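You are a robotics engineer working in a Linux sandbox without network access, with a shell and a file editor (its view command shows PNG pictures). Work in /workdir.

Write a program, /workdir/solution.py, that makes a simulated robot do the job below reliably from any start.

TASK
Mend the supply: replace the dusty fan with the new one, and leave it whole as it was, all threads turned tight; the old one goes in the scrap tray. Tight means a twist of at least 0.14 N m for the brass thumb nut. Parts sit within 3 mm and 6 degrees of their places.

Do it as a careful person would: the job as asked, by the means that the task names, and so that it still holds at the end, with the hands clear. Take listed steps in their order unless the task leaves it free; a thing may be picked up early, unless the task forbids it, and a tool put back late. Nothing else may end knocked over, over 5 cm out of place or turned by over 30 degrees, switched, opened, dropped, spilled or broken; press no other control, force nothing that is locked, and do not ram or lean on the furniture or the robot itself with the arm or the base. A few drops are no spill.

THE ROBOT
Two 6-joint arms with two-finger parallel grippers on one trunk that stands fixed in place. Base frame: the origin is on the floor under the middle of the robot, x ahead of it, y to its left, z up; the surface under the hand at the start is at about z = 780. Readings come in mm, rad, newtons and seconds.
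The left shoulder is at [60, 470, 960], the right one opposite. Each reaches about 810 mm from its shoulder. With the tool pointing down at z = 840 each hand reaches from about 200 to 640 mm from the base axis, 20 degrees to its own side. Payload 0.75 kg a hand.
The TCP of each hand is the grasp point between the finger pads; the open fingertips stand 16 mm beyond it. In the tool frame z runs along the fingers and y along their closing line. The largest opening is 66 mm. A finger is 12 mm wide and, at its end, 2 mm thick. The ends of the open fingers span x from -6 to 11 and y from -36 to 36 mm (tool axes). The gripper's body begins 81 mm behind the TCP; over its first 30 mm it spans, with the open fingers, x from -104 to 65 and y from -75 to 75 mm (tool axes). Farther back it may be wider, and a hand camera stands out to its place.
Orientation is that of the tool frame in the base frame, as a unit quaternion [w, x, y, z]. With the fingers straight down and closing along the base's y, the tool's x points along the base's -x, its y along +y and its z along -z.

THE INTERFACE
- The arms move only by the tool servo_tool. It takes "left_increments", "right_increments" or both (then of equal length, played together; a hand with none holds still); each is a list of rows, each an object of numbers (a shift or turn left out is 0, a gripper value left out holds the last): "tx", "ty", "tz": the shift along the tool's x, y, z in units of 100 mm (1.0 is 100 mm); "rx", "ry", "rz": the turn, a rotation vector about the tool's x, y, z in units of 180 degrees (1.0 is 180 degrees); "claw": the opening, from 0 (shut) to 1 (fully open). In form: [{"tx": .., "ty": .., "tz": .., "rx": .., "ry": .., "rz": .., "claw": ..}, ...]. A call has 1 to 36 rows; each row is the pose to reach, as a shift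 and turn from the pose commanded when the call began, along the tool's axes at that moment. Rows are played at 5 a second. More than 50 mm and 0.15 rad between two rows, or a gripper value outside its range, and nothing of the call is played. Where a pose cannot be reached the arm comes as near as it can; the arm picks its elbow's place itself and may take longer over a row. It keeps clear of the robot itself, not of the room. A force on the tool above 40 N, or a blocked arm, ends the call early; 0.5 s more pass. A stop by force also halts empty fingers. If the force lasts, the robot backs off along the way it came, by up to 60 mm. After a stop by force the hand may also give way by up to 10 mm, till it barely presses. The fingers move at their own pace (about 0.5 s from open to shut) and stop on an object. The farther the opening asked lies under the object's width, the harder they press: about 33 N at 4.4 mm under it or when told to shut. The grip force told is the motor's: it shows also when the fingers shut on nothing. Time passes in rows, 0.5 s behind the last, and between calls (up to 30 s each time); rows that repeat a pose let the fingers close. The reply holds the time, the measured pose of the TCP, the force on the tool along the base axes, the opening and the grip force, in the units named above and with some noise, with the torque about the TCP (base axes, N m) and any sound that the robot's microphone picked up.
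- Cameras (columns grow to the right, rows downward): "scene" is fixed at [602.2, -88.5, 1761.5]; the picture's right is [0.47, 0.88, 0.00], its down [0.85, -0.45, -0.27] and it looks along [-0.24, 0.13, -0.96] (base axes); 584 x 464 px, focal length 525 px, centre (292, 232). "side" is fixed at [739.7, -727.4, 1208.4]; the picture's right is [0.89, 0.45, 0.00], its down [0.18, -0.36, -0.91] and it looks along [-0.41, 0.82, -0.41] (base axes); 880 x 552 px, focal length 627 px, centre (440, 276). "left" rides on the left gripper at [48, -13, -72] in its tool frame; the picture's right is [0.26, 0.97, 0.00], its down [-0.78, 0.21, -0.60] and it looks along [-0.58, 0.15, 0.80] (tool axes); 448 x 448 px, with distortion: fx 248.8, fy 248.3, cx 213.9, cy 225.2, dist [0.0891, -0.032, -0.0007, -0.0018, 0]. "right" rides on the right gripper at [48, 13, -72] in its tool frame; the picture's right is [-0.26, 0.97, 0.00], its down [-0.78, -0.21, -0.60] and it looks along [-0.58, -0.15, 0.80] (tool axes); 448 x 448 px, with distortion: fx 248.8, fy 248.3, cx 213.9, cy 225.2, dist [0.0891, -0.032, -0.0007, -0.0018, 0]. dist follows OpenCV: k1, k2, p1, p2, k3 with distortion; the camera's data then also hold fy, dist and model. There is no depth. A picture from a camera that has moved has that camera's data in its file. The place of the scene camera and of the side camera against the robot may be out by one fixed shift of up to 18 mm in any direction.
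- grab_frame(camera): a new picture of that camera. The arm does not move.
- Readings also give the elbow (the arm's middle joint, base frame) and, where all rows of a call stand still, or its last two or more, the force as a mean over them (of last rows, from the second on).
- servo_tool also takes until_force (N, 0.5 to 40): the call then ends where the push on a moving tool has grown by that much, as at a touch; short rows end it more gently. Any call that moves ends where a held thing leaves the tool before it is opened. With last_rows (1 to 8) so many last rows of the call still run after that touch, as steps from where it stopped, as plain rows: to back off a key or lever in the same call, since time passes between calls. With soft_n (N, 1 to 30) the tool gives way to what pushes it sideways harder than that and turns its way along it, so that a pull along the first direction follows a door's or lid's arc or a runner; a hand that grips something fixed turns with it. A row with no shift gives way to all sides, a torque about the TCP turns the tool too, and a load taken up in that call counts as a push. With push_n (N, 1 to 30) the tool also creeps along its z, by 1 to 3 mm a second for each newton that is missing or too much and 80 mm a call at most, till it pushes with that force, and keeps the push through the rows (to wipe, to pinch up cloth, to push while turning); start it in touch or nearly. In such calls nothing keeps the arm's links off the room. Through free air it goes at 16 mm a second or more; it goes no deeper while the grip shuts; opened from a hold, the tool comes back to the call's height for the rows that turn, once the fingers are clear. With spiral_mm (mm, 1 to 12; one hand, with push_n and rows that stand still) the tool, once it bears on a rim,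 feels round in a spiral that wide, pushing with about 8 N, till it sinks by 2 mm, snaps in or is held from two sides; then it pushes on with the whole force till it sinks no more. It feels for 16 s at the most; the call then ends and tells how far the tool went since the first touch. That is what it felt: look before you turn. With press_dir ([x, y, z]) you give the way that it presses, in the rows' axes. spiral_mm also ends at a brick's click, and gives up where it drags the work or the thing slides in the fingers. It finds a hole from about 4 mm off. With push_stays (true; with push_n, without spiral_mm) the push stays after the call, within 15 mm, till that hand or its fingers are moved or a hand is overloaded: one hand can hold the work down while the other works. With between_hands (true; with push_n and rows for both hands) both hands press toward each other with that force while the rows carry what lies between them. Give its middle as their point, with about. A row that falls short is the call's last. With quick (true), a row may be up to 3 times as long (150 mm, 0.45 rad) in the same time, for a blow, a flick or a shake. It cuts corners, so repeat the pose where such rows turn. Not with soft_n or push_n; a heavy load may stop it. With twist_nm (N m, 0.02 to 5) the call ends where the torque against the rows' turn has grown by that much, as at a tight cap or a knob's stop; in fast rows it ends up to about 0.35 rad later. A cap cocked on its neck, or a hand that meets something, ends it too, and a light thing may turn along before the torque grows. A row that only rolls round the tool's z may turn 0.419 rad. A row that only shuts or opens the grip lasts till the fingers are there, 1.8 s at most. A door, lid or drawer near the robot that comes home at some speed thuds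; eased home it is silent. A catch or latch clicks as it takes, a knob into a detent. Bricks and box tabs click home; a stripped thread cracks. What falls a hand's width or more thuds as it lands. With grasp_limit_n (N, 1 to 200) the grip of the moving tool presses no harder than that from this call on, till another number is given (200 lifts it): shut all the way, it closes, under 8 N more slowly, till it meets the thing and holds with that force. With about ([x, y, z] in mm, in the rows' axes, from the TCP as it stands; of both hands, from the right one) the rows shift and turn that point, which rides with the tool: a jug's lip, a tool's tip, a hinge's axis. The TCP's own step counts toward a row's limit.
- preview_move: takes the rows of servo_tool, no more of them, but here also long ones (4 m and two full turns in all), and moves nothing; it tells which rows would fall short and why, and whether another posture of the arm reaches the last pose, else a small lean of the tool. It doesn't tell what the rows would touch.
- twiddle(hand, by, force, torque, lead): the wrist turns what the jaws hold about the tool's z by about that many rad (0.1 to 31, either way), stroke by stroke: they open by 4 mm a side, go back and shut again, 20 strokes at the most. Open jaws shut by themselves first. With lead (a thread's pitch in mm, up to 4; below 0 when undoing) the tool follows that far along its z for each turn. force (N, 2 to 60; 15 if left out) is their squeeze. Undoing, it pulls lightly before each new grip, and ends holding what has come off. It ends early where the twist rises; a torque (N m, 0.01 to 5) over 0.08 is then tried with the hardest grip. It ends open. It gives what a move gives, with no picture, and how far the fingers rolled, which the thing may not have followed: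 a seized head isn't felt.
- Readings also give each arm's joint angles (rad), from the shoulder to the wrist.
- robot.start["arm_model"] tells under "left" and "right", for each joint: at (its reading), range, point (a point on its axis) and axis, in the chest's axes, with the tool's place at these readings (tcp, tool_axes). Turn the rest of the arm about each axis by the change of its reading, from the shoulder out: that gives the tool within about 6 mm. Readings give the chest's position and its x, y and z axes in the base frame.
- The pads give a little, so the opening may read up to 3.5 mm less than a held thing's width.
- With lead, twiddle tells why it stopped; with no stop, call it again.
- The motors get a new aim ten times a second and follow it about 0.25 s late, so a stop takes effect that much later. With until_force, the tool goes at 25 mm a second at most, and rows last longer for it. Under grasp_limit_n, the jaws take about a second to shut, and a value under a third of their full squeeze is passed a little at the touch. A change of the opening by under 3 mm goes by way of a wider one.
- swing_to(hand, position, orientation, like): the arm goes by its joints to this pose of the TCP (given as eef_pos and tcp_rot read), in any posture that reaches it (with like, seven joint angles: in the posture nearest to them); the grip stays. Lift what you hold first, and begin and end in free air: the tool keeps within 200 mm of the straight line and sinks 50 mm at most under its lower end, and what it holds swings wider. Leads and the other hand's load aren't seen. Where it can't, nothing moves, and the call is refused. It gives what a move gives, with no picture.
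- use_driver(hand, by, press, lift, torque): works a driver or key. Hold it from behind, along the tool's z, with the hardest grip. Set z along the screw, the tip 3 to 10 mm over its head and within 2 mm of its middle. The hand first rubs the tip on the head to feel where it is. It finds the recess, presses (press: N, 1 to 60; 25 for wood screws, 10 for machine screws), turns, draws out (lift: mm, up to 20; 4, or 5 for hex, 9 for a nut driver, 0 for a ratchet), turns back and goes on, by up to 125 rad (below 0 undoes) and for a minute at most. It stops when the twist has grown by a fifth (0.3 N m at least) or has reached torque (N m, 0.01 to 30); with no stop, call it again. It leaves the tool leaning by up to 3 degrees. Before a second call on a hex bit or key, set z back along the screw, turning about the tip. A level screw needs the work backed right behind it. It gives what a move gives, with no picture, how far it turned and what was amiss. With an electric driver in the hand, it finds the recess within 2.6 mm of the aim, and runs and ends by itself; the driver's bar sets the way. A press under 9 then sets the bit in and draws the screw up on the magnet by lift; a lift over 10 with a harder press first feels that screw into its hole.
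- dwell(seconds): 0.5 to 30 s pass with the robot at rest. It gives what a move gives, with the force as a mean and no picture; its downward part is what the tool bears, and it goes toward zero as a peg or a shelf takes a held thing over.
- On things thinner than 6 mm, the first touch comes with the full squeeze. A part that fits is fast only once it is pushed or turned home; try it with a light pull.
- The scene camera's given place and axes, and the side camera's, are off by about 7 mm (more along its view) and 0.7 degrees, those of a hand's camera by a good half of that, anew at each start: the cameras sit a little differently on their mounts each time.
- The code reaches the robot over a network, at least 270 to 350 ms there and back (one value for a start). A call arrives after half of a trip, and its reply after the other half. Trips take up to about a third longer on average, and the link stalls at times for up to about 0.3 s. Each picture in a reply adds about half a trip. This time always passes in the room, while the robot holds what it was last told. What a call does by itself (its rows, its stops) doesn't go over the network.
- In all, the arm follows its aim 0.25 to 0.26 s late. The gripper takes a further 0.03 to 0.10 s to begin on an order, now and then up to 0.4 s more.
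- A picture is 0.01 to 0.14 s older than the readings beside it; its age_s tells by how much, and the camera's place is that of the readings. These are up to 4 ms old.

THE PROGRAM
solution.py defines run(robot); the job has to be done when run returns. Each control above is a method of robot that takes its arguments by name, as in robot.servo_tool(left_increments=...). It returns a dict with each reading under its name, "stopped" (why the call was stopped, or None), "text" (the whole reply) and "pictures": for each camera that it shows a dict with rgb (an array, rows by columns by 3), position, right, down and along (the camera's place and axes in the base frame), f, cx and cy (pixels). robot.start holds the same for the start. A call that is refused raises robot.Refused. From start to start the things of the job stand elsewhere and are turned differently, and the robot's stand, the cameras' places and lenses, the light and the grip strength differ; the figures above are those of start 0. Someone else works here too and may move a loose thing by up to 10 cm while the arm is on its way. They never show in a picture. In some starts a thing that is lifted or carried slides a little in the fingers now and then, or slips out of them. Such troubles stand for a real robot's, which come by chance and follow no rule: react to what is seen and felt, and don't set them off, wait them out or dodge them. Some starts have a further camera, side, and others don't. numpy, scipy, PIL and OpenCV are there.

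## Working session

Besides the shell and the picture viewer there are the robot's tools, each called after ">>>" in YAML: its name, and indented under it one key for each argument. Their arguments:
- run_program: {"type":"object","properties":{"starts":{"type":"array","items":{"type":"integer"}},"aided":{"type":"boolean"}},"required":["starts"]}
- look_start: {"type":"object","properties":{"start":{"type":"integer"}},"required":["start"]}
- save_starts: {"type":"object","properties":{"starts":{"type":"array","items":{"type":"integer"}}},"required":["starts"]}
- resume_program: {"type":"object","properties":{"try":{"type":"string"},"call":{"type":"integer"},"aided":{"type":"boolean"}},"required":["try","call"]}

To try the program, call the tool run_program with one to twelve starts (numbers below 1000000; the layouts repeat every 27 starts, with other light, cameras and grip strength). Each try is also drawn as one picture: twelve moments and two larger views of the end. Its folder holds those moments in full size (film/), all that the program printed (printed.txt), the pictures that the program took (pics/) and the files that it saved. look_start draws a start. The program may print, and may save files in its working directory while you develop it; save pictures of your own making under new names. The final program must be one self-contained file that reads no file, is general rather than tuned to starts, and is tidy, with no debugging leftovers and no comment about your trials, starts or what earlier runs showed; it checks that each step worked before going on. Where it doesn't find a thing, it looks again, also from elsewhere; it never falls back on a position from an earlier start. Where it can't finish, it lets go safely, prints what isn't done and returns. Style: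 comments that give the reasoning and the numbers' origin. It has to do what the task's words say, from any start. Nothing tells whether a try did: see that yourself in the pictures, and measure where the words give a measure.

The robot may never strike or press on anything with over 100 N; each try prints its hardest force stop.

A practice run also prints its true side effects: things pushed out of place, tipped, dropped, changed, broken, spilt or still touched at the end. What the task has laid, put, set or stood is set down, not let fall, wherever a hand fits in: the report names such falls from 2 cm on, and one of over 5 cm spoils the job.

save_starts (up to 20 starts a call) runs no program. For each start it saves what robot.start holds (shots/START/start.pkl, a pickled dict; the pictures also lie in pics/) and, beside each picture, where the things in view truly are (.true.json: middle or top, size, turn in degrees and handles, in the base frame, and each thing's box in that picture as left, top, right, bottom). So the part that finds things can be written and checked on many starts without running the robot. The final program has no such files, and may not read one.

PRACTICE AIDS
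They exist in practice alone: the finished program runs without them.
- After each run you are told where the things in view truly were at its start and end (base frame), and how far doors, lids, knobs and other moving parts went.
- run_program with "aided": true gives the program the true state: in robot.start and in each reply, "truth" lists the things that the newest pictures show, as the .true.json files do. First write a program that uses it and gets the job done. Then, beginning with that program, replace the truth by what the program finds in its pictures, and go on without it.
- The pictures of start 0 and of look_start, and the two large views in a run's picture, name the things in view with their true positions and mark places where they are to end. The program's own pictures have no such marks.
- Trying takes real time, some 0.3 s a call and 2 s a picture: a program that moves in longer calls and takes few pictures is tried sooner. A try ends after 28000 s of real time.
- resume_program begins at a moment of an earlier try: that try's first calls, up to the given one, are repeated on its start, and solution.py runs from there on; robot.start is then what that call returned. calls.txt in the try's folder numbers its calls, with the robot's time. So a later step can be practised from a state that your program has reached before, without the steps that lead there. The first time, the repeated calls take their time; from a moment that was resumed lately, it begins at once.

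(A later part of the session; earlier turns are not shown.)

```bash
cd /workdir && cat src/a_head.py src/d_parts.py src/e_lid.py src/f_scene.py
```

```text
"""Mends the supply: takes off both thumb nuts, the guard and the dusty fan, lays that fan in the
scrap tray, puts on the new fan, the guard and the nuts, and tightens the nuts.

The arms are soft, and their readings are out by some mm and degrees, while a part goes on the
studs only from about 1 mm off.  So nothing is done by the readings alone.  The scene camera only
tells where to point a hand camera.  That one shows the thing and the fingers in one picture, and
every grasp and every fit is steered by it.  Things are found by fitting their edges to a picture.

What is left to do is worked out anew from the supply's state after each step (Job.to_do).  A step
that fails its check raises Trouble; the hands are then cleared, whatever was lost is looked for,
and the list is taken up again.

Lengths are in mm, and angles in rad unless degrees are named.  The robot's figures come from its
description; the things' sizes and colours, and the joints' friction, are measured.
"""

import collections
import contextlib
import itertools

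import cv2
import numpy as np
from scipy.spatial.transform import Rotation


# ---------------------------------------------------------------------------------------------
# Rigid motions.  Poses are 4 x 4 matrices.
# ---------------------------------------------------------------------------------------------

def pose(R=None, p=(0, 0, 0)):
    T = np.eye(4)
    if R is not None:
        T[:3, :3] = R
    T[:3, 3] = p
    return T


def shift(x, y, z):
    return pose(None, (x, y, z))


def rot(vector):
    return cv2.Rodrigues(np.asarray(vector, float))[0]


def rotvec(R):
    return Rotation.from_matrix(R[:3, :3]).as_rotvec()


def flat(x, y, z, yaw):
    """Pose of a thing that lies level, turned by yaw (rad) about the vertical."""
    return pose(rot((0, 0, yaw)), (x, y, z))


def inv(T):
    return pose(T[:3, :3].T, -T[:3, :3].T @ T[:3, 3])


def apply(T, points):
    return np.asarray(points, float) @ T[:3, :3].T + T[:3, 3]


def small(T):
    """The six numbers (shift, rotation vector) of a pose."""
    return np.concatenate([T[:3, 3], rotvec(T)])


def from_small(v):
    return pose(rot(v[3:]), v[:3])


def difference(A, B):
    """From pose B to pose A: the shift and the rotation vector, in the axes that they are given in."""
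    return np.concatenate([A[:3, 3] - B[:3, 3], rotvec(A[:3, :3] @ B[:3, :3].T)])


def moved(T, d):
    """The pose that lies by the difference d from T."""
    return pose(rot(d[3:]) @ T[:3, :3], T[:3, 3] + d[:3])


def yaw_of(T):
    return np.arctan2(T[1, 0], T[0, 0])


def tilt_of(T):
    """Angle (degrees) between a pose's z and the z of the frame that it is given in."""
    return np.degrees(np.arccos(np.clip(T[2, 2], -1, 1)))


def wrap(angle, period=2 * np.pi):
    return (angle + period / 2) % period - period / 2


def norm(v):
    return float(np.linalg.norm(v))


def unit(v):
    v = np.asarray(v, float)
    return v / np.maximum(np.linalg.norm(v, axis=-1, keepdims=True), 1e-9)


# ---------------------------------------------------------------------------------------------
# The loose things in a hand camera's picture
# ---------------------------------------------------------------------------------------------

# Tilts of up to 45 degrees in all directions, about 15 degrees apart; a fit makes up the rest.
TILTS = [pose(rot(np.radians(angle) * rot((0, 0, 2 * np.pi * k / count))[0]))
         for angle, count in ((0, 1), (15, 6), (30, 12), (45, 16)) for k in range(count)]


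def faces_camera(T):
    """Seen from over 63 degrees aside, a top shrinks to a line that any streak in the wood fits."""
    return unit(inv(T)[:3, 3])[2] > 0.45


class Kind:
    """A kind of loose thing.  Its origin is the middle of its underside.

    It looks the same in as many turns as symmetry says (0: in any).  edges gives its edges as seen
    from a point."""

    def __init__(self, name, half, height, edges, symmetry, pads=None, colour=None):
        self.name, self.half, self.height, self.symmetry = name, np.broadcast_to(half, 2), height, symmetry
        self.edges_from = edges
        self.pads = pads        # how far over its underside the middle of the finger pads goes
        self.colour = colour    # some spots, weights for the shades there, and the least that they come to
        self.round = symmetry == 0
        self.opening = 32.0 if self.round else FULL_GAP     # 6 mm to spare on each side of a nut

    def solid(self, margin):
        if self.round:
            return drum((0, 0, 0), self.half[0] + margin, -margin, self.height + margin)
        x, y = self.half + margin
        return box(-x, x, -y, y, -margin, self.height + margin)

    def top_at(self, place):
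        return apply(place, self.solid(0))[:, 2].max()

    def has_its_colour(self, view, T, hidden):
        if self.colour is None:
            return True
        spots, weights, least = self.colour
        pixels = view.project(apply(T, spots))
        values = (shades(view.sample(pixels)) @ weights)[view.shows(pixels, hidden)]
        return len(values) > 0 and np.median(values) > least

    def refined(self, view, T, hidden, sigma, prior):
        """The fit next to T.  The worst group of edges counts for half of the score, as a wrong
        thing often fits all groups but one."""
        fit = fit_edges(view, self.edges_from(inv(T)[:3, 3]), T, sigma, hidden, (6, 4, 3, 2, 1.5), prior)
        marks = list(fit.marks().values())
        fit.score = (np.mean(marks) + min(marks)) / 2 if marks and fit.count >= 20 else 0.0
        return fit

    def fits(self, view, guess, hidden, doubt, sigma, turn):
        """Fits near the guess: first from the guess itself, then from a search within doubt (mm)
        and turn (degrees, in steps of 5) of it.  sigma is as for fit_edges."""
        yield self.refined(view, guess, hidden, sigma, guess)
        edges = self.edges_from(inv(guess)[:3, 3])
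        turns = [0] if self.round else np.radians(np.linspace(-turn, turn, 1 + 2 * int(np.ceil(turn / 5))))
        poses = [guess @ flat(0, 0, rise * sigma[2], angle) for angle in turns for rise in (-1, 0, 1)]
        chart = Chart(view, guess @ shift(0, 0, self.height), doubt + 1.8 * self.half[0] + 10, hidden)
        found = [self.refined(view, T, hidden, sigma, T) for T in chart.search(edges, poses, doubt, 5)]
        yield from sorted(found, key=lambda fit: -fit.score)

    def tumbled_fits(self, view, guess, hidden, doubt):
        """As fits, for a square part that has fallen and may be propped on other things.  A search
        in the guess's plane comes near it even then, and the tilts are tried at the best places."""
        def refined(T):
            for _ in range(2):      # the edges that show change with the tilt
                fit = self.refined(view, T, hidden, (30, 30, 15, 10, 10, 10), T)
                T = fit.T
            fit.score *= faces_camera(T)
            return fit

        def search(T, moves, reach, count):
            poses = [T @ top @ move @ flat(0, 0, -self.height, turn) for move in moves
                     for turn in np.radians(np.arange(-45, 45, 7.5))]
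            chart = Chart(view, T @ top, reach + 1.8 * self.half[0] + 30, hidden)
            return chart.search(self.edges_from(inv(T)[:3, 3]), filter(faces_camera, poses), reach, count)
        top = shift(0, 0, self.height)
        yield refined(guess)
        for spot in search(guess, [shift(0, 0, rise) for rise in (0, 12, 24)], doubt, 8):
            yield from map(refined, search(spot, TILTS, 10, 1))


def label_print(view, T):
    """The print on the hub of a fan at T in the camera's frame: 4 cells to the mm, without shadows.
    Only dark strokes under 3 mm wide are kept, within 8.3 mm of the middle, clear of the label's rim."""
    x, y = np.meshgrid(*[np.linspace(-10.5, 10.5, 85)] * 2)
    light = np.log(view.sample(view.project(apply(T, np.stack([x, y, 0 * x + FAN_HEIGHT - 0.5], -1)))).mean(2) + 0.02)
    ink = cv2.morphologyEx(light, cv2.MORPH_BLACKHAT, np.ones((11, 11))) * (np.hypot(x, y) < 8.3)
    return ink - cv2.GaussianBlur(ink, (0, 0), 4)


def likeness(label, other):
    """The correlation of two prints at the best shift within 1 mm."""
    return float(cv2.matchTemplate(label, other[4:-4, 4:-4], cv2.TM_CCOEFF_NORMED).max())


# The fingertips stand 5 mm beyond the middle of the pads, so they stay clear of what a part lies on.
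# In shades, green less blue is about 0.24 on brass and 0.14 at most on the wood.
NUT_TOP = drum(0, 6, NUT_HEIGHT, NUT_HEIGHT)
NUT = Kind("thumb nut", NUT_RADIUS, NUT_HEIGHT, nut_edges, 0, 8.5, (NUT_TOP, (0, 1, -1), 0.18))
HELD_NUT = Kind("thumb nut", NUT_RADIUS, NUT_HEIGHT, lambda eye: nut_edges(eye, True), 0)
GUARD = Kind("guard", HALF, GUARD_HEIGHT, guard_edges, 4, 7.0)
# The fans have one shape.  Blue less red is about 0.2 on the new one's frame and -0.2 on the dust.
FRAME = np.array([(x * a, y * b, FAN_HEIGHT) for x in (-1, 1) for y in (-1, 1) for a, b in ((22, 16), (16, 22))])
OLD_FAN = Kind("dusty fan", HALF, FAN_HEIGHT, lambda eye: fan_edges(eye, ANY), 4, 10.0, (FRAME, (1, 0, -1), 0.07))
NEW_FAN = Kind("new fan", HALF, FAN_HEIGHT, lambda eye: fan_edges(eye, BLUER), 4, 10.0, (FRAME, (-1, 0, 1), -0.07))
# Red less green is 0.3 or more in the tray, and 0.16 at most on the wood.
FLOOR = lattice(np.linspace(-50, 50, 6), np.linspace(-40, 40, 5), [TRAY_FLOOR])
TRAY = Kind("scrap tray", TRAY_HALF, TRAY_HEIGHT, tray_edges, 2, colour=(FLOOR, (1, -1, 0), 0.23))

# ---------------------------------------------------------------------------------------------
# The supply in a hand camera's picture
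# ---------------------------------------------------------------------------------------------

SURE = 0.9      # no wrong fit scores this well, so the search can end there


def slot_pattern(view, T, hidden):
    """How well the picture's light and dark match the eight slots (a correlation), if they show.

    The edges alone fit nearly as well one slot further on; the plain lid at both ends tells."""
    x, y = np.meshgrid(np.arange(-72, -8, 3), np.arange(-24, 25, 8))
    pixels = view.project(apply(T, np.stack([x, y, 0 * x], -1))).reshape(-1, 2)
    light = ((x % 6 != 0) | (x < -66) | (x > -24)).ravel()
    seen = view.shows(pixels, hidden)
    if min(np.sum(seen & light), np.sum(seen & ~light)) < 4:
        return None
    return float(np.corrcoef(view.sample(pixels)[seen].sum(1) + 1e-6 * light[seen], light[seen])[0, 1])


class Supply:
    """The supply's lid and what is mounted on it at present."""

    def __init__(self):
        self.place = None           # the lid's middle in the base frame
        self.home = None            # where it belongs
        self.parts = [OLD_FAN, GUARD]
        self.nuts = {0: NUT_SEATED, 1: NUT_SEATED}      # for each stud that has one, its height over the lid

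    @property
    def height(self):
        return sum(part.height for part in self.parts)

    def at(self, point, z, yaw=0.0):
        """The tool's pose, fingers down, over a point of the lid."""
        return self.place @ flat(point[0], point[1], z, yaw) @ DOWN

    def solids_over(self, z, camera):
        """As much of the case and the stack as rises over this height, and so can hide a thing; as
        points in the camera's frame, without those behind it."""
        z -= self.place[2, 3]
        slabs = (-77, 77, 45, z, 0), (-2, 52, 27, max(z, 0), self.height)
        solids = [apply(inv(camera) @ self.place, lattice(np.linspace(x0, x1, 9), np.linspace(-y, y, 7), [z0, z1]))
                  for x0, x1, y, z0, z1 in slabs if z1 > z0 + 3]
        return [solid[solid[:, 2] > 10] for solid in solids if solid[:, 2].max() > 10]

    def edges_in(self, view, T, in_front):
        """The edges that can be seen with the lid at T, and the mask of what hides the lid.
        Nuts, studs and the stack of fan and guard hide 1 mm more than their size."""
        upright = [drum(stud, NUT_RADIUS + 1, 26, 46) if i in self.nuts else drum(stud, 3, self.height, STUD_HEIGHT)
                   for i, stud in enumerate(STUDS)]
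        above = in_front + [apply(T, solid) for solid in upright]
        seat, top, stack = shift(*SEAT), OPENING, []
        if self.parts:
            seat = shift(SEAT[0], 0, self.height - self.parts[-1].height)
            top = self.parts[-1].edges_from(inv(T @ seat)[:3, 3])
            top, stack = top.where(top.points[:, 2] > 0), [apply(T, box(-1, 51, -26, 26, 0, self.height + 1))]
        hidden, top = view.mask(above + stack), top.visible(view, T @ seat, view.mask(above))
        lid = LID.visible(view, T, hidden)
        return lid.joined(top, seat, "top") if len(top.points) >= 20 else lid, hidden

    def refined(self, view, T, in_front):
        """The fit next to T.  The slots alone leave the tilt open, so it is held till the ends are found."""
        for tilt, reaches in ((0.3, (6, 4, 3)), (2, (3, 2, 1.5))):
            edges, hidden = self.edges_in(view, T, in_front)
            fit = fit_edges(view, edges, T, (20, 20, 20, tilt, tilt, 5), reaches=reaches)
            T = fit.T
        pattern = slot_pattern(view, T, hidden)
        # A few points fit by chance, so a group has its full say only from 30 on.  One slot off, the
        # pattern still correlates by 0.85; cubed, that tells.
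        marks = [(mark, min(np.sum(fit.edges.group == group), 30)) for group, mark in fit.marks().items()]
        marks += [] if pattern is None else [(pattern ** 3, 30)]
        # The lid's lines are all alike, so it takes three kinds of them; the top part alone fixes a place.
        if len(marks) + ("top" in fit.marks()) >= 3 and fit.count >= 60:
            shares, weights = np.transpose(marks)
            fit.score = float(np.average(shares, weights=weights))
        return fit

    def fit(self, view, guess, in_front, doubt):
        """The lid in the camera's frame; doubt (mm) is how far it is likely to lie from the guess."""
        best = None
        for reach in (0, doubt, 2 * doubt + 20):
            for T in self.searched(view, guess, in_front, reach) if reach else [guess]:
                fit = self.refined(view, T, in_front)
                best = fit if best is None or fit.score > best.score else best
                if best.score >= SURE:
                    return best
            # The best fit may have slipped by one slot.
            neighbours = [self.refined(view, best.T @ shift(x, 0, 0), in_front) for x in (-6, 6)]
            best = max([best] + neighbours, key=lambda fit: fit.score)
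            if best.score >= SURE:
                break
        return best

    def searched(self, view, guess, in_front, reach):
        """The best places within reach (mm) of the guess, in turn by the lid and by its top part.
        A wide search also allows for 12 degrees of turn and 20 mm of height."""
        edges = self.edges_in(view, guess, in_front)[0]
        turns = np.radians(np.arange(-1, 1.1, 0.25 if reach > 15 else 0.5) * (12 if reach > 15 else 5))
        rises = np.arange(-1, 1.1, 0.25) * min(reach, 20)
        poses = [guess @ shift(*SEAT) @ flat(0, 0, rise, turn) @ shift(*-SEAT) for turn in turns for rise in rises]
        lists = []
        for part, height in ((edges.group != "top", 0), (edges.group == "top", self.height)):
            if part.sum() > 30:
                chart = Chart(view, guess @ shift(0, 0, height), 100 + reach, view.mask(in_front))
                lists.append(chart.search(edges.where(part), poses, reach, 4))
        return [T for rank in zip(*lists) for T in rank]

# ---------------------------------------------------------------------------------------------
# The overview from the scene camera: good to about 25 mm, enough to aim a hand camera
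# ---------------------------------------------------------------------------------------------

CELL = 2.5      # mm; about a pixel of the scene camera.  The map spans what the arms can reach.
MAP_X, MAP_Y = np.meshgrid(np.arange(150, 850, CELL), np.arange(-600, 600, CELL))


def table_map(view, height):
    """The picture redrawn on the level plane at this height over the table, and which cells it shows."""
    pixels = view.project(apply(inv(view.given), np.stack([MAP_X, MAP_Y, 0 * MAP_X + TABLE_Z + height], -1)))
    return view.sample(pixels), view.inside(pixels)


def within(x, y, half_x, half_y):
    return (np.abs(x) < half_x) & (np.abs(y) < half_y)


def supply_pattern(x, y):
    """In blue light the grey lid is bright, its slots less so, the wood dim and the fan dark."""
    return np.select([within(x - SEAT[0], y, 26, 26), within(x + 45, y, 22, 28), within(x, y, *LID_HALF)],
                     [0.25, 0.75, 1.0], 0.45)


def fan_pattern(x, y):
    """The new fan's frame is blue, its blades and hub only half as much so."""
    return within(x, y, HALF, HALF) * np.where(np.hypot(x, y) > 21, 1.0, 0.5)


def tray_pattern(x, y):
    return within(x, y, *TRAY_HALF) * 1.0


def best_match(image, pattern, half, period, least):
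    """Where a pattern shows most strongly with a correlation of at least this much, or None.

    The pattern reaches half (mm) from its middle and repeats after period (degrees).  Faint things
    in the wood can correlate as well as the real one, so the contrast counts too."""
    count = int(half / CELL)
    x, y = np.meshgrid(*[np.arange(-count, count + 1) * CELL] * 2)
    best = (0, None)
    for yaw in np.radians(np.arange(0, period, 4)):
        c, s = np.cos(yaw), np.sin(yaw)
        template = cv2.GaussianBlur(pattern(c * x + s * y, c * y - s * x).astype(np.float32), (0, 0), 0.7)
        likeness = cv2.matchTemplate(image, template, cv2.TM_CCOEFF_NORMED)
        strength = cv2.matchTemplate(image, template, cv2.TM_CCOEFF) * (likeness > least) * likeness ** 4
        row, column = np.array(np.unravel_index(strength.argmax(), strength.shape)) + count
        if strength.max() > best[0]:
            best = (strength.max(), flat(MAP_X[row, column], MAP_Y[row, column], TABLE_Z, yaw))
    return best[1]


def supply_in_scene(view):
    place = best_match(table_map(view, LID_HEIGHT)[0][..., 2].copy(), supply_pattern, 90, 360, 0.55)
    return None if place is None else place @ shift(0, 0, LID_HEIGHT)


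def new_fan_in_scene(view):
    shade = shades(table_map(view, FAN_HEIGHT)[0])
    return best_match(shade[..., 2] - shade[..., 0], fan_pattern, 40, 90, 0.6)


def tray_in_scene(view):
    shade = shades(table_map(view, 20)[0])
    return best_match(shade[..., 0] - shade[..., 1], tray_pattern, 90, 180, 0.6)


def best_stretch(votes):
    """The run of cells whose votes add up to the most, less the 4 by which the grain is blurred."""
    total = np.concatenate([[0], np.cumsum(votes)])
    end = (total - np.minimum.accumulate(total)).argmax()
    return slice(total[:end + 1].argmin() + 4, end - 4)


def bare_table(view):
    """For each cell of the map, the distance (mm) to anything that is not bare table.

    The middle of the map is mostly table, and gives its colour and grain.  The floor has nearly the
    wood's colour, but under half of its grain.  The table stands square to the robot."""
    rgb, seen = table_map(view, 0)
    light = np.log(rgb.sum(2) + 0.05)
    grain = np.abs(cv2.GaussianBlur(light, (0, 0), 0.7) - cv2.GaussianBlur(light, (0, 0), 2))
    grain = cv2.medianBlur(np.clip(grain * 2000, 0, 255).astype(np.uint8), 11)
    shade = cv2.GaussianBlur(shades(rgb), (0, 0), 1.5)
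    middle = seen & within(MAP_X - 500, MAP_Y, 130, 280)
    brown = seen & (np.linalg.norm(shade - np.median(shade[middle], 0), axis=2) < 0.06)
    votes = seen * ((brown & (grain > 0.5 * np.median(grain[middle & brown]))) - 0.5)
    columns = best_stretch(votes.sum(0))
    rows = best_stretch(votes[:, columns].sum(1))
    bare = np.zeros(brown.shape, np.uint8)
    bare[rows, columns] = brown[rows, columns]
    return cv2.distanceTransform(np.pad(cv2.medianBlur(bare, 5), 1), cv2.DIST_L2, 5)[1:-1, 1:-1] * CELL
```

```bash
cd /workdir && cat src/h_bench.py src/c_models.py; cat ed.py; cat build.sh summ.sh
```

```text
# ---------------------------------------------------------------------------------------------
# What lies where, and how a part can be taken from one place to another
# ---------------------------------------------------------------------------------------------

PADS = np.array([1.0, 0.0, 10.0])       # the middle of where the fingers grip, in the tool's frame
QUARTERS = np.arange(4) * np.pi / 2
ACROSS = QUARTERS[1::2]                 # the hand's turns in which the jaws close along the lid's length
ALL_ROUND = np.radians(np.arange(0, 360, 15))
ASKEW = (QUARTERS[:, None] + np.radians([0, 7, -7, 14, -14])).ravel()   # the open jaws still clear a fan by 4.5 mm


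def grasp(kind, yaw, lean=0.0, offset=0.0):
    """The tool's pose in a part's frame, with the pads so many mm along its side from the middle.

    Leaning about the closing line keeps the pads flat on it.  Beyond 40 degrees, the hand rises by
    a mm for each, to keep the fingertips and the camera off the table."""
    along = rot((0, 0, yaw - wrap(yaw, np.pi / 2)))[:2, 0]
    pads = flat(*offset * along, kind.pads + max(abs(lean) - 40, 0), yaw)
    return pads @ DOWN @ pose(rot((0, np.radians(lean), 0))) @ shift(*-PADS)


def hand_points(side, gap):
    """Points on the gripper's body, by its described span, on its camera and, if a gap is given, on
    the fingers."""
    rail = lattice(np.linspace(-30, 30, 5), np.linspace(-75, 75, 9), [-74, -111])
    housing = lattice(np.linspace(-104, -45, 4), [-25, 0, 25], [-86, -111])
    points = [rail, housing, apply(nominal_mount(side), lattice([-12, 12], [-12, 12], [2, -20]))]
    for solid in finger_solids(gap) if gap else ():
        points += [solid[:8:2] + t * (solid[8::2] - solid[:8:2]) for t in np.linspace(0, 1.2, 7)]
    return np.vstack(points)


def roll_at(arm, T):
    """The angle of the arm's last joint with the tool at T.  It is infinite where the hand is nearly
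    in line with the forearm, as that then has to spin for any small move."""
    q = arm.chain.inverse(arm.as_read(arm.leaned(T)), arm.chain.facing(T))
    return np.inf if q is None or q[4] < 0.45 else wrap(q[5])


# A way to take a part and, once that is known, where to put it.  A degree of lean is the unit of cost.
Route = collections.namedtuple("Route", "arm grasp goal cost")


class Part:
    def __init__(self, kind, place=None):
        self.kind = kind
        self.place = place      # where it was last seen lying; None while it is mounted or held
        self.tumbled = False    # it has fallen there, and need not lie level

    @property
    def propped(self):
        """Does it rest on another thing?  The 10 mm allow for the readings' errors."""
        return self.kind.top_at(self.place) > TABLE_Z + self.kind.height + 10


class Bench:
    """The things of the job, and the table that they stand on."""

    def __init__(self):
        self.supply, self.tray, self.new_fan = Supply(), Part(TRAY), Part(NEW_FAN)
        self.old_fan, self.guard = Part(OLD_FAN), Part(GUARD)
        self.nuts = [Part(NUT) for _ in STUDS]
        self.bare = None                # as bare_table gives it
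        self.offset = np.zeros(3)       # from the scene camera's places to the hand camera's

    def loose(self, but=()):
        return [part for part in [self.tray, self.new_fan, self.old_fan, self.guard] + self.nuts
                if part.place is not None and part not in but]

    def keep_off(self, place):
        """Takes a spot of a fan's size off the bare table."""
        x, y = place[:2, 3] - self.offset[:2]
        self.bare = np.minimum(self.bare, np.hypot(MAP_X - x, MAP_Y - y) - 30)

    def in_tray(self, part):
        """A fan's middle cannot be nearer than 20 mm to the tray's rim, unless it lies on it."""
        if part.place is None:
            return False
        x, y, z = (inv(self.tray.place) @ part.place)[:3, 3]
        return within(x, y, *(TRAY.half - 20)) and z < 15

    def room(self, points, but, floor=TABLE_Z):
        """The least distance from some points to the things that rise above a floor."""
        lid, nuts = self.supply.place, self.supply.nuts
        boxes = [(lid, LID_HALF, 0), (lid @ shift(*SEAT), HALF, self.supply.height)]
        boxes += [(lid @ shift(*stud), *((NUT_RADIUS, 45) if i in nuts else (4, STUD_HEIGHT)))
                  for i, stud in enumerate(STUDS)]
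        tray = self.tray.place
        if any(part.place is not None and within(*(inv(tray) @ part.place)[:2, 3], *TRAY_HALF) for part in but):
            # The tray counts as solid, except for a hand that is after a part which has fallen into it.
            boxes += [(tray @ shift(*middle, 0), half, TRAY_HEIGHT) for middle, half in TRAY_WALLS]
            but = but + [self.tray]
        boxes += [(part.place, part.kind.half, part.kind.height) for part in self.loose(but)]
        least = np.full(len(points), np.inf)
        for place, half, top in boxes:
            if place[2, 3] + top > floor + 1:
                local = apply(inv(place), points)
                outside = np.maximum(np.column_stack([np.abs(local[:, :2]) - half, local[:, 2] - top]), 0)
                least = np.minimum(least, np.linalg.norm(outside, axis=1))
        return least

    def clearance(self, arm, part, place, G, on_table=True):
        """The room (mm) round a hand that has a part at this place by the grasp G; 0 if it cannot
        stand there or cannot rise from there.  The margins allow for the readings' errors."""
        T = place @ G
        if (min(arm.chain.slack(arm.as_read(shift(0, 0, z) @ T)) for z in (0, 30)) < LEAST_SLACK + 6
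                or abs(roll_at(arm, T)) > MOST_ROLL - 0.2):
            return 0
        body = apply(T, hand_points(arm.side, None))
        points = apply(T, hand_points(arm.side, part.kind.opening)) if on_table else body
        floor = apply(place, part.kind.solid(0))[:, 2].min()
        grounded = body[:, 2].min() < TABLE_Z + 8 or (on_table and points[:, 2].min() < floor - 3)
        return 0 if grounded else self.room(points, [part], floor).min()

    def takes(self, part, place, arms, most_lean, turns=QUARTERS, offsets=(0,)):
        """The ways to take a part that lies at this place, leaning by up to so many degrees, and
        with the pads so many mm off its middle.  Leaning, jaws that stand askew, a long roll, under
        14 mm of room and a nearly stretched arm each make the hand less exact, and cost for it.
        With its camera up, the hand's body comes within 16 mm of the table at 40 degrees."""
        leans = np.arange(-most_lean, min(most_lean, 40) + 1, 4)
        for arm, lean, yaw, offset in itertools.product(arms, leans, turns, offsets):
            G = grasp(part.kind, yaw, lean, offset)
            room = self.clearance(arm, part, place, G)
            if room > 3:
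                roll, slack = roll_at(arm, place @ G), arm.chain.slack(arm.as_read(place @ G))
                skew = 0 if part.kind.round else np.degrees(abs(wrap(yaw, np.pi / 2)))
                yield Route(arm, G, None, abs(lean) + skew + abs(offset) + (abs(roll) + abs(roll - arm.joints[5])) / 2
                            + 3 * max(14 - room, 0) + 0.5 * max(32 - slack, 0))

    def cheapest(self, part, takes, goals, costs, on_table=True, accept=lambda goal: True):
        """Of the ways to take a part and the goals for it, the pair that costs least; or None.
        Testing a pair takes time, so goals that are plainly out of reach are sorted out first."""
        order, options = np.argsort(costs), []
        for arm, G, _, cost in takes:
            wrists = goals[order, :3, :3] @ arm.chain.wrist(G) + goals[order, :3, 3] + (0, 0, 30)
            near = np.linalg.norm(wrists - arm.chain.shoulder, axis=1) < arm.chain.span - 2 * LEAST_SLACK
            options += [Route(arm, G, goals[i], cost + costs[i]) for i in order[near][:200]]
        for route in sorted(options, key=lambda route: route.cost)[:1500]:
            if self.clearance(route.arm, part, route.goal, route.grasp, on_table) > 9 and accept(route.goal):
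                return route
        return None

    def onto_table(self, part, source, takes, taker, quarters=QUARTERS):
        """A route to a free place where the arm called taker can take the part again, or else as
        far towards that arm as may be.

        Free means 28 mm round the part, for a finger and the map's error.  Best is a place with
        55 mm round it, well within the taker's reach, and near to where the part comes from."""
        free = self.bare[::4, ::4] > part.kind.half[0] + 20
        points = np.column_stack([MAP_X[::4, ::4][free], MAP_Y[::4, ::4][free], np.full(free.sum(), TABLE_Z)])
        points += self.offset
        room = np.minimum(self.room(points, [part]), self.bare[::4, ::4][free] + 10) - part.kind.half[0]
        points, room = points[room > 28], room[room > 28]
        wrists = points + (0, 0, taker.chain.hand_length + 60)
        slack = taker.chain.span - np.linalg.norm(wrists - taker.chain.shoulder, axis=1)
        costs = (0.7 * np.maximum(45 - slack, 0) + 20 * (slack < 20) + 0.5 * np.maximum(slack - 250, 0)
                 + 0.3 * np.maximum(55 - room, 0) + 0.03 * np.linalg.norm(points - source[:3, 3], axis=1))
        if part not in (self.old_fan, self.new_fan):
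            # Nuts and guard keep out of the fans' way: the strip that both arms reach, and the
            # room for a leaning hand.
            costs += 0.1 * np.maximum(130 - np.abs(points[:, 1]), 0)
            for other in self.loose([self.guard] + self.nuts):
                costs += 0.1 * np.maximum(170 - np.linalg.norm(points - other.place[:3, 3], axis=1), 0)
        turns = np.radians([0, 45, -45, 90, -90, 135, -135, 180])
        goals = np.repeat([[flat(0, 0, 0, yaw_of(source) + turn) for turn in turns]], len(points), 0)
        goals[..., :3, 3] = points[:, None]
        costs = costs[:, None] + np.abs(turns)

        def accept(goal):
            """The taker stands upright there or, if it is too far for that, leans 32 degrees at most."""
            far = taker.chain.slack(goal @ shift(0, 0, 60) @ DOWN) < 20
            return any(take.cost < (45 if far else 5) for take in self.takes(part, goal, [taker], 32 * far, quarters))
        arguments = (part, list(takes), goals.reshape(-1, 4, 4), costs.ravel())
        return self.cheapest(*arguments, accept=accept) or self.cheapest(*arguments)

    def towards(self, part, arms, taker, quarters=QUARTERS):
        """As onto_table, for a part that is lying there.  Where it lies too far out for a square grasp,
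        or close beside another thing, it is taken a little askew or off its middle; a nut, in any turn."""
        def route(*ways):
            return self.onto_table(part, part.place, self.takes(part, part.place, arms, *ways), taker, quarters)
        return route(40) or (route(40, ALL_ROUND) if part.kind.round else route(44, ASKEW, (0, 12, -12)))

    def into_tray(self, takes):
        """A route for the old fan; it lies square in the tray's middle if that can be reached, and
        else turned or a little off, which still leaves the fingers room to open."""
        places = list(itertools.product([0, 10, -10], [0, 6, -6], np.radians(np.arange(0, 360, 22.5))))
        goals = np.array([self.tray.place @ flat(x, y, TRAY_FLOOR, turn) for x, y, turn in places])
        costs = np.array([0.6 * np.hypot(x, y) + 3 * abs(wrap(turn, np.pi / 2)) for x, y, turn in places])
        return self.cheapest(self.old_fan, takes, goals, costs, on_table=False)

    def onto_supply(self, part, takes, point):
        """A route on to the studs, or None.  A nut can go on in any turn, the others in one only."""
        goal = self.supply.place @ shift(point[0], point[1], STUD_HEIGHT)
        routes = [take._replace(goal=goal) for take in takes if part.kind.round
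                  or (take.arm.chain.slack(take.arm.as_read(goal @ take.grasp)) > 0
                      and abs(roll_at(take.arm, goal @ take.grasp)) < MOST_ROLL - 0.2)]
        return min(routes, key=lambda route: route.cost, default=None)

# ---------------------------------------------------------------------------------------------
# The things' shapes
# ---------------------------------------------------------------------------------------------

FULL_GAP = 66.0                 # the gripper's largest opening
TABLE_Z = 780.0                 # the table's top, from the robot's description

# The things' sizes, measured in close pictures.  The lid's frame has its origin in the middle of
# the lid's top, and x along the lid towards the fan.
LID_HEIGHT = 50.0
LID_HALF = (75.0, 43.0)
SEAT = np.array([25.0, 0.0, 0.0])                           # where the fan's middle belongs
STUDS = np.array([[5.0, -20.0, 0.0], [45.0, 20.0, 0.0]])    # through two opposite corners of the fan
STUD_HEIGHT = 35.0
HALF = 25.0                                                 # of the side of a fan and of the guard
FAN_HEIGHT, GUARD_HEIGHT, NUT_HEIGHT = 20.0, 7.0, 14.0
NUT_RADIUS = 10.0
NUT_SEATED, NUT_FREE = 27.0, 31.0       # a nut's underside over the lid: on the guard, and at the thread's start
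TRAY_HALF, TRAY_HEIGHT, TRAY_FLOOR = (65.0, 55.0), 28.0, 4.0
# The middle and the half size of each of the tray's walls.
TRAY_WALLS = [wall for side in (-1, 1) for wall in (((63 * side, 0), (2, 55)), ((0, 53 * side), (65, 2)))]


def lattice(xs, ys, zs):
    return np.stack(np.meshgrid(xs, ys, zs), -1).reshape(-1, 3).astype(float)


def box(x0, x1, y0, y1, z0, z1):
    return np.array([(x, y, z) for x in (x0, x1) for y in (y0, y1) for z in (z0, z1)], float)


def drum(centre, radius, z0, z1):
    angle = np.arange(12) * np.pi / 6
    return np.array([(radius * np.cos(a), radius * np.sin(a), z) for a in angle for z in (z0, z1)]) + centre


LID_TINT = unit([-0.2, 0.1, 1])     # the grey lid less the wood


def lid_edges():
    """Eight slots of 2.4 x 56 mm, four screws and the rim.  The rim is rounded, and the light
    decides where its edge appears, to about 0.5 mm."""
    edges = Edges()
    for side, end in ((-1, "slot end"), (1, "fan end")):
        for x in np.arange(-66, -23, 6):
            edges.line("slot", (x + side * 1.2, -26, 0), (x + side * 1.2, 26, 0), (side, 0, 0), LIGHTER, 6.5)
            edges.line("marks", (x - 0.6, side * 28, 0), (x + 0.6, side * 28, 0), (0, side, 0), LIGHTER, 0.6, 0.1)
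        for y in (-37, 37):
            edges.circle("marks", (side * 69, y, 0), 2.05, LIGHTER, 8, 0.5)
        edges.line("side", (-72, side * 42.15, -1.1), (72, side * 42.15, -1.1), (0, side, 0), -LID_TINT, 2.5, 0.6)
        edges.line(end, (side * 74.15, -40, -1.1), (side * 74.15, 40, -1.1), (side, 0, 0), -LID_TINT, 2.5, 0.45)
    return edges


LID = lid_edges()


def outline(eye, half, height, contrast, step, corner):
    """A box's outline against what lies behind it: its foot where a wall faces the eye, else its rim."""
    rim, foot = (Edges().rectangle("outline", np.array([0, 0, z]), *half, contrast, step, corner) for z in (height, 0))
    facing = np.sum((eye - rim.points) * rim.across, 1) > 0
    return rim.where(~facing).joined(foot.where(facing), np.eye(4), "outline")


def frame_edges(edges, z, bore):
    """Adds what fans and guard share: a round opening and four corner holes in a top at this height."""
    for x in (-20, 20):
        for y in (-20, 20):
            edges.circle("holes", (x, y, z), 2.5, LIGHTER, 10)
    return edges.circle("holes", (0, 0, z), bore, LIGHTER, 56)


def fan_edges(eye, tint):
    """The frame, which differs from the wood by this tint, and the round label on the hub."""
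    edges = outline(eye, (24.85, 24.85), FAN_HEIGHT, -tint, 2.5, 1.5)
    edges.contrast[edges.points[:, 2] == 0] = ANY       # the walls fade to grey at their foot
    return frame_edges(edges, FAN_HEIGHT, 22.95).circle("label", (0, 0, FAN_HEIGHT - 0.5), 10.5, -LIGHTER, 28)


def guard_edges(eye):
    """The frame and the grille: two rings and a cross of bars.

    Beyond an edge of the grille the eye sees either its wall, which is darker, or whatever lies
    under the guard.  Where it sees only a sliver of wall, the two edges run into each other."""
    edges = frame_edges(Edges(), GUARD_HEIGHT, 22.3)
    for radius in (11.5, 17.5):
        for side in (-1, 1):
            edges.circle("grille", (0, 0, GUARD_HEIGHT - 0.3), radius + 0.7 * side, -side * LIGHTER, 32)
    edges = edges.where(np.abs(edges.points[:, :2]).min(1) > 2.0)
    for along, across in (np.eye(3)[[0, 1]], np.eye(3)[[1, 0]]):
        for far in (-20.3, -14.5, -8.5, 8.5, 14.5, 20.3):
            for side in (-1, 1):
                middle = far * along + 0.85 * side * across + (0, 0, GUARD_HEIGHT - 0.3)
                edges.add("grille", middle[None], along, side * across, -LIGHTER, 0.3)
    wall = -np.sum(unit(eye - edges.points) * edges.across, 1) * np.sign(edges.contrast[:, 0])
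    edges.contrast[wall < 0.03] = ANY
    edges = edges.where((wall < 0.03) | (wall > 0.15))
    return edges.joined(outline(eye, (24.85, 24.85), GUARD_HEIGHT, ANY, 2.5, 1.5), np.eye(4), "outline")


def nut_edges(eye, held=False):
    """The outline of a thumb nut's head, and its hole, as seen from the point eye.

    The knurled head has a mean radius of 9.7 mm and stands on a collar of 4 mm.  From nearly
    straight above, the wall is a mere sliver, and the top's rim is the outline all round."""
    edges = Edges().circle("outline", (0, 0, NUT_HEIGHT - 0.4), 9.7, ANY, 64, 0.45)
    if norm(eye[:2]) > 0.25 * eye[2]:
        near, low = unit([eye[0], eye[1], 0]), Edges().circle("outline", (0, 0, 4.0), 9.7, ANY, 64, 0.45)
        edges = edges.where(edges.across @ near < 0.2).joined(low.where(low.across @ near > 0.3), np.eye(4), "outline")
    if held:        # light then comes through the hole, and it hardly shows
        return edges.circle("outline", (0, 0, NUT_HEIGHT), 2.1, ANY, 16, 0.5)
    return edges.circle("holes", (0, 0, NUT_HEIGHT), 2.1, LIGHTER, 24, 0.4)


def tray_edges(eye):
    return outline(eye, TRAY_HALF, TRAY_HEIGHT, -REDDER, 5, 10)


OPENING = Edges().circle("top", (0, 0, 0), 22.35, LIGHTER, 56)     # the dark disc in the bare seat


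def finger_edges(gap):
    """The three edges that outline each fingertip, in the tool's frame, as the hand cameras show them."""
    edges = Edges()
    for side in (-1, 1):
        def point(x, y, z):
            return np.array([x, side * (gap / 2 + y), z])
        edges.line("tip", point(7.3, 0.0, 15.4), point(-0.5, -0.15, 15.0), (0, 0, 1), LIGHTER, 0.8)
        edges.line("back", point(-2.17, 0.0, 12.95), point(-13.87, 3.2, -21.05), (-1, 0, 0), LIGHTER, 1.8)
        edges.line("front", point(8.74, 2.33, 13.2), point(14.79, 13.78, -14.8), (1, 0, 0), LIGHTER, 1.5)
    return edges


def finger_solids(gap):
    """Each finger as a convex solid, 1 mm too large, up to its root."""
    solids = []
    for side in (-1, 1):
        tip = box(-2.5, 9.3, -1, 2.6, 16, 16)
        root = box(-23, 22.5, 4.5, 28, -45, -45)
        solids.append((np.vstack([tip, root]) + [0, gap / 2, 0]) * [1, side, 1])
    return solids


def finger_roots(gap):
    """The blocks that carry the fingers.  They are next to the camera, and fill the picture's corners."""
    return [(box(-26, 24.5, 8, 40, -42, -66) + [0, gap / 2, 0]) * [1, side, 1] for side in (-1, 1)]


def nominal_mount(side):
    """The hand camera in the tool's frame, as described: 50 mm off the axis, 15 degrees round it, 72 mm back."""
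    turn = rot((0, 0, np.radians(15 if side == "right" else -15)))
    return pose(turn @ [[0, -0.8, -0.6], [1, 0, 0], [0, -0.6, 0.8]], turn @ [50, 0, -72])

def sub(path,old,new,count=1):
    path='/workdir/src/'+path+'.py' if '.' not in path else path
    s=open(path).read(); assert s.count(old)>=1,(path,old); open(path,'w').write(s.replace(old,new) if count==0 else s.replace(old,new,count))
def between(path,a,b,new):
    path='/workdir/src/'+path+'.py' if '.' not in path else path
    s=open(path).read(); i=s.index(a); j=s.index(b,i+1) if b else len(s); open(path,'w').write(s[:i]+new+s[j:])
#!/bin/bash
# build.sh MAIN : library + main file -> solution.py
cat src/[a-y]*.py "$@" > solution.py; python3 -m py_compile solution.py
#!/bin/bash
# summary of the troubles in a run's traces
for d in runs/$1_*; do echo "== $d $(tail -1 $d/trace.txt | awk '{print $2}') $(grep -c . $d/printed.txt)"; grep -E "xx (see_part|see_supply|move|align|grip|tap|roll_to|twist|held_on_lid|fetch|thread_on|mount|tighten|set_down|lift_off|start_nut|push_back)|Traceback" $d/trace.txt | sed 's/   */ /g' | cut -c1-110 | head -${2:-6}; done
```

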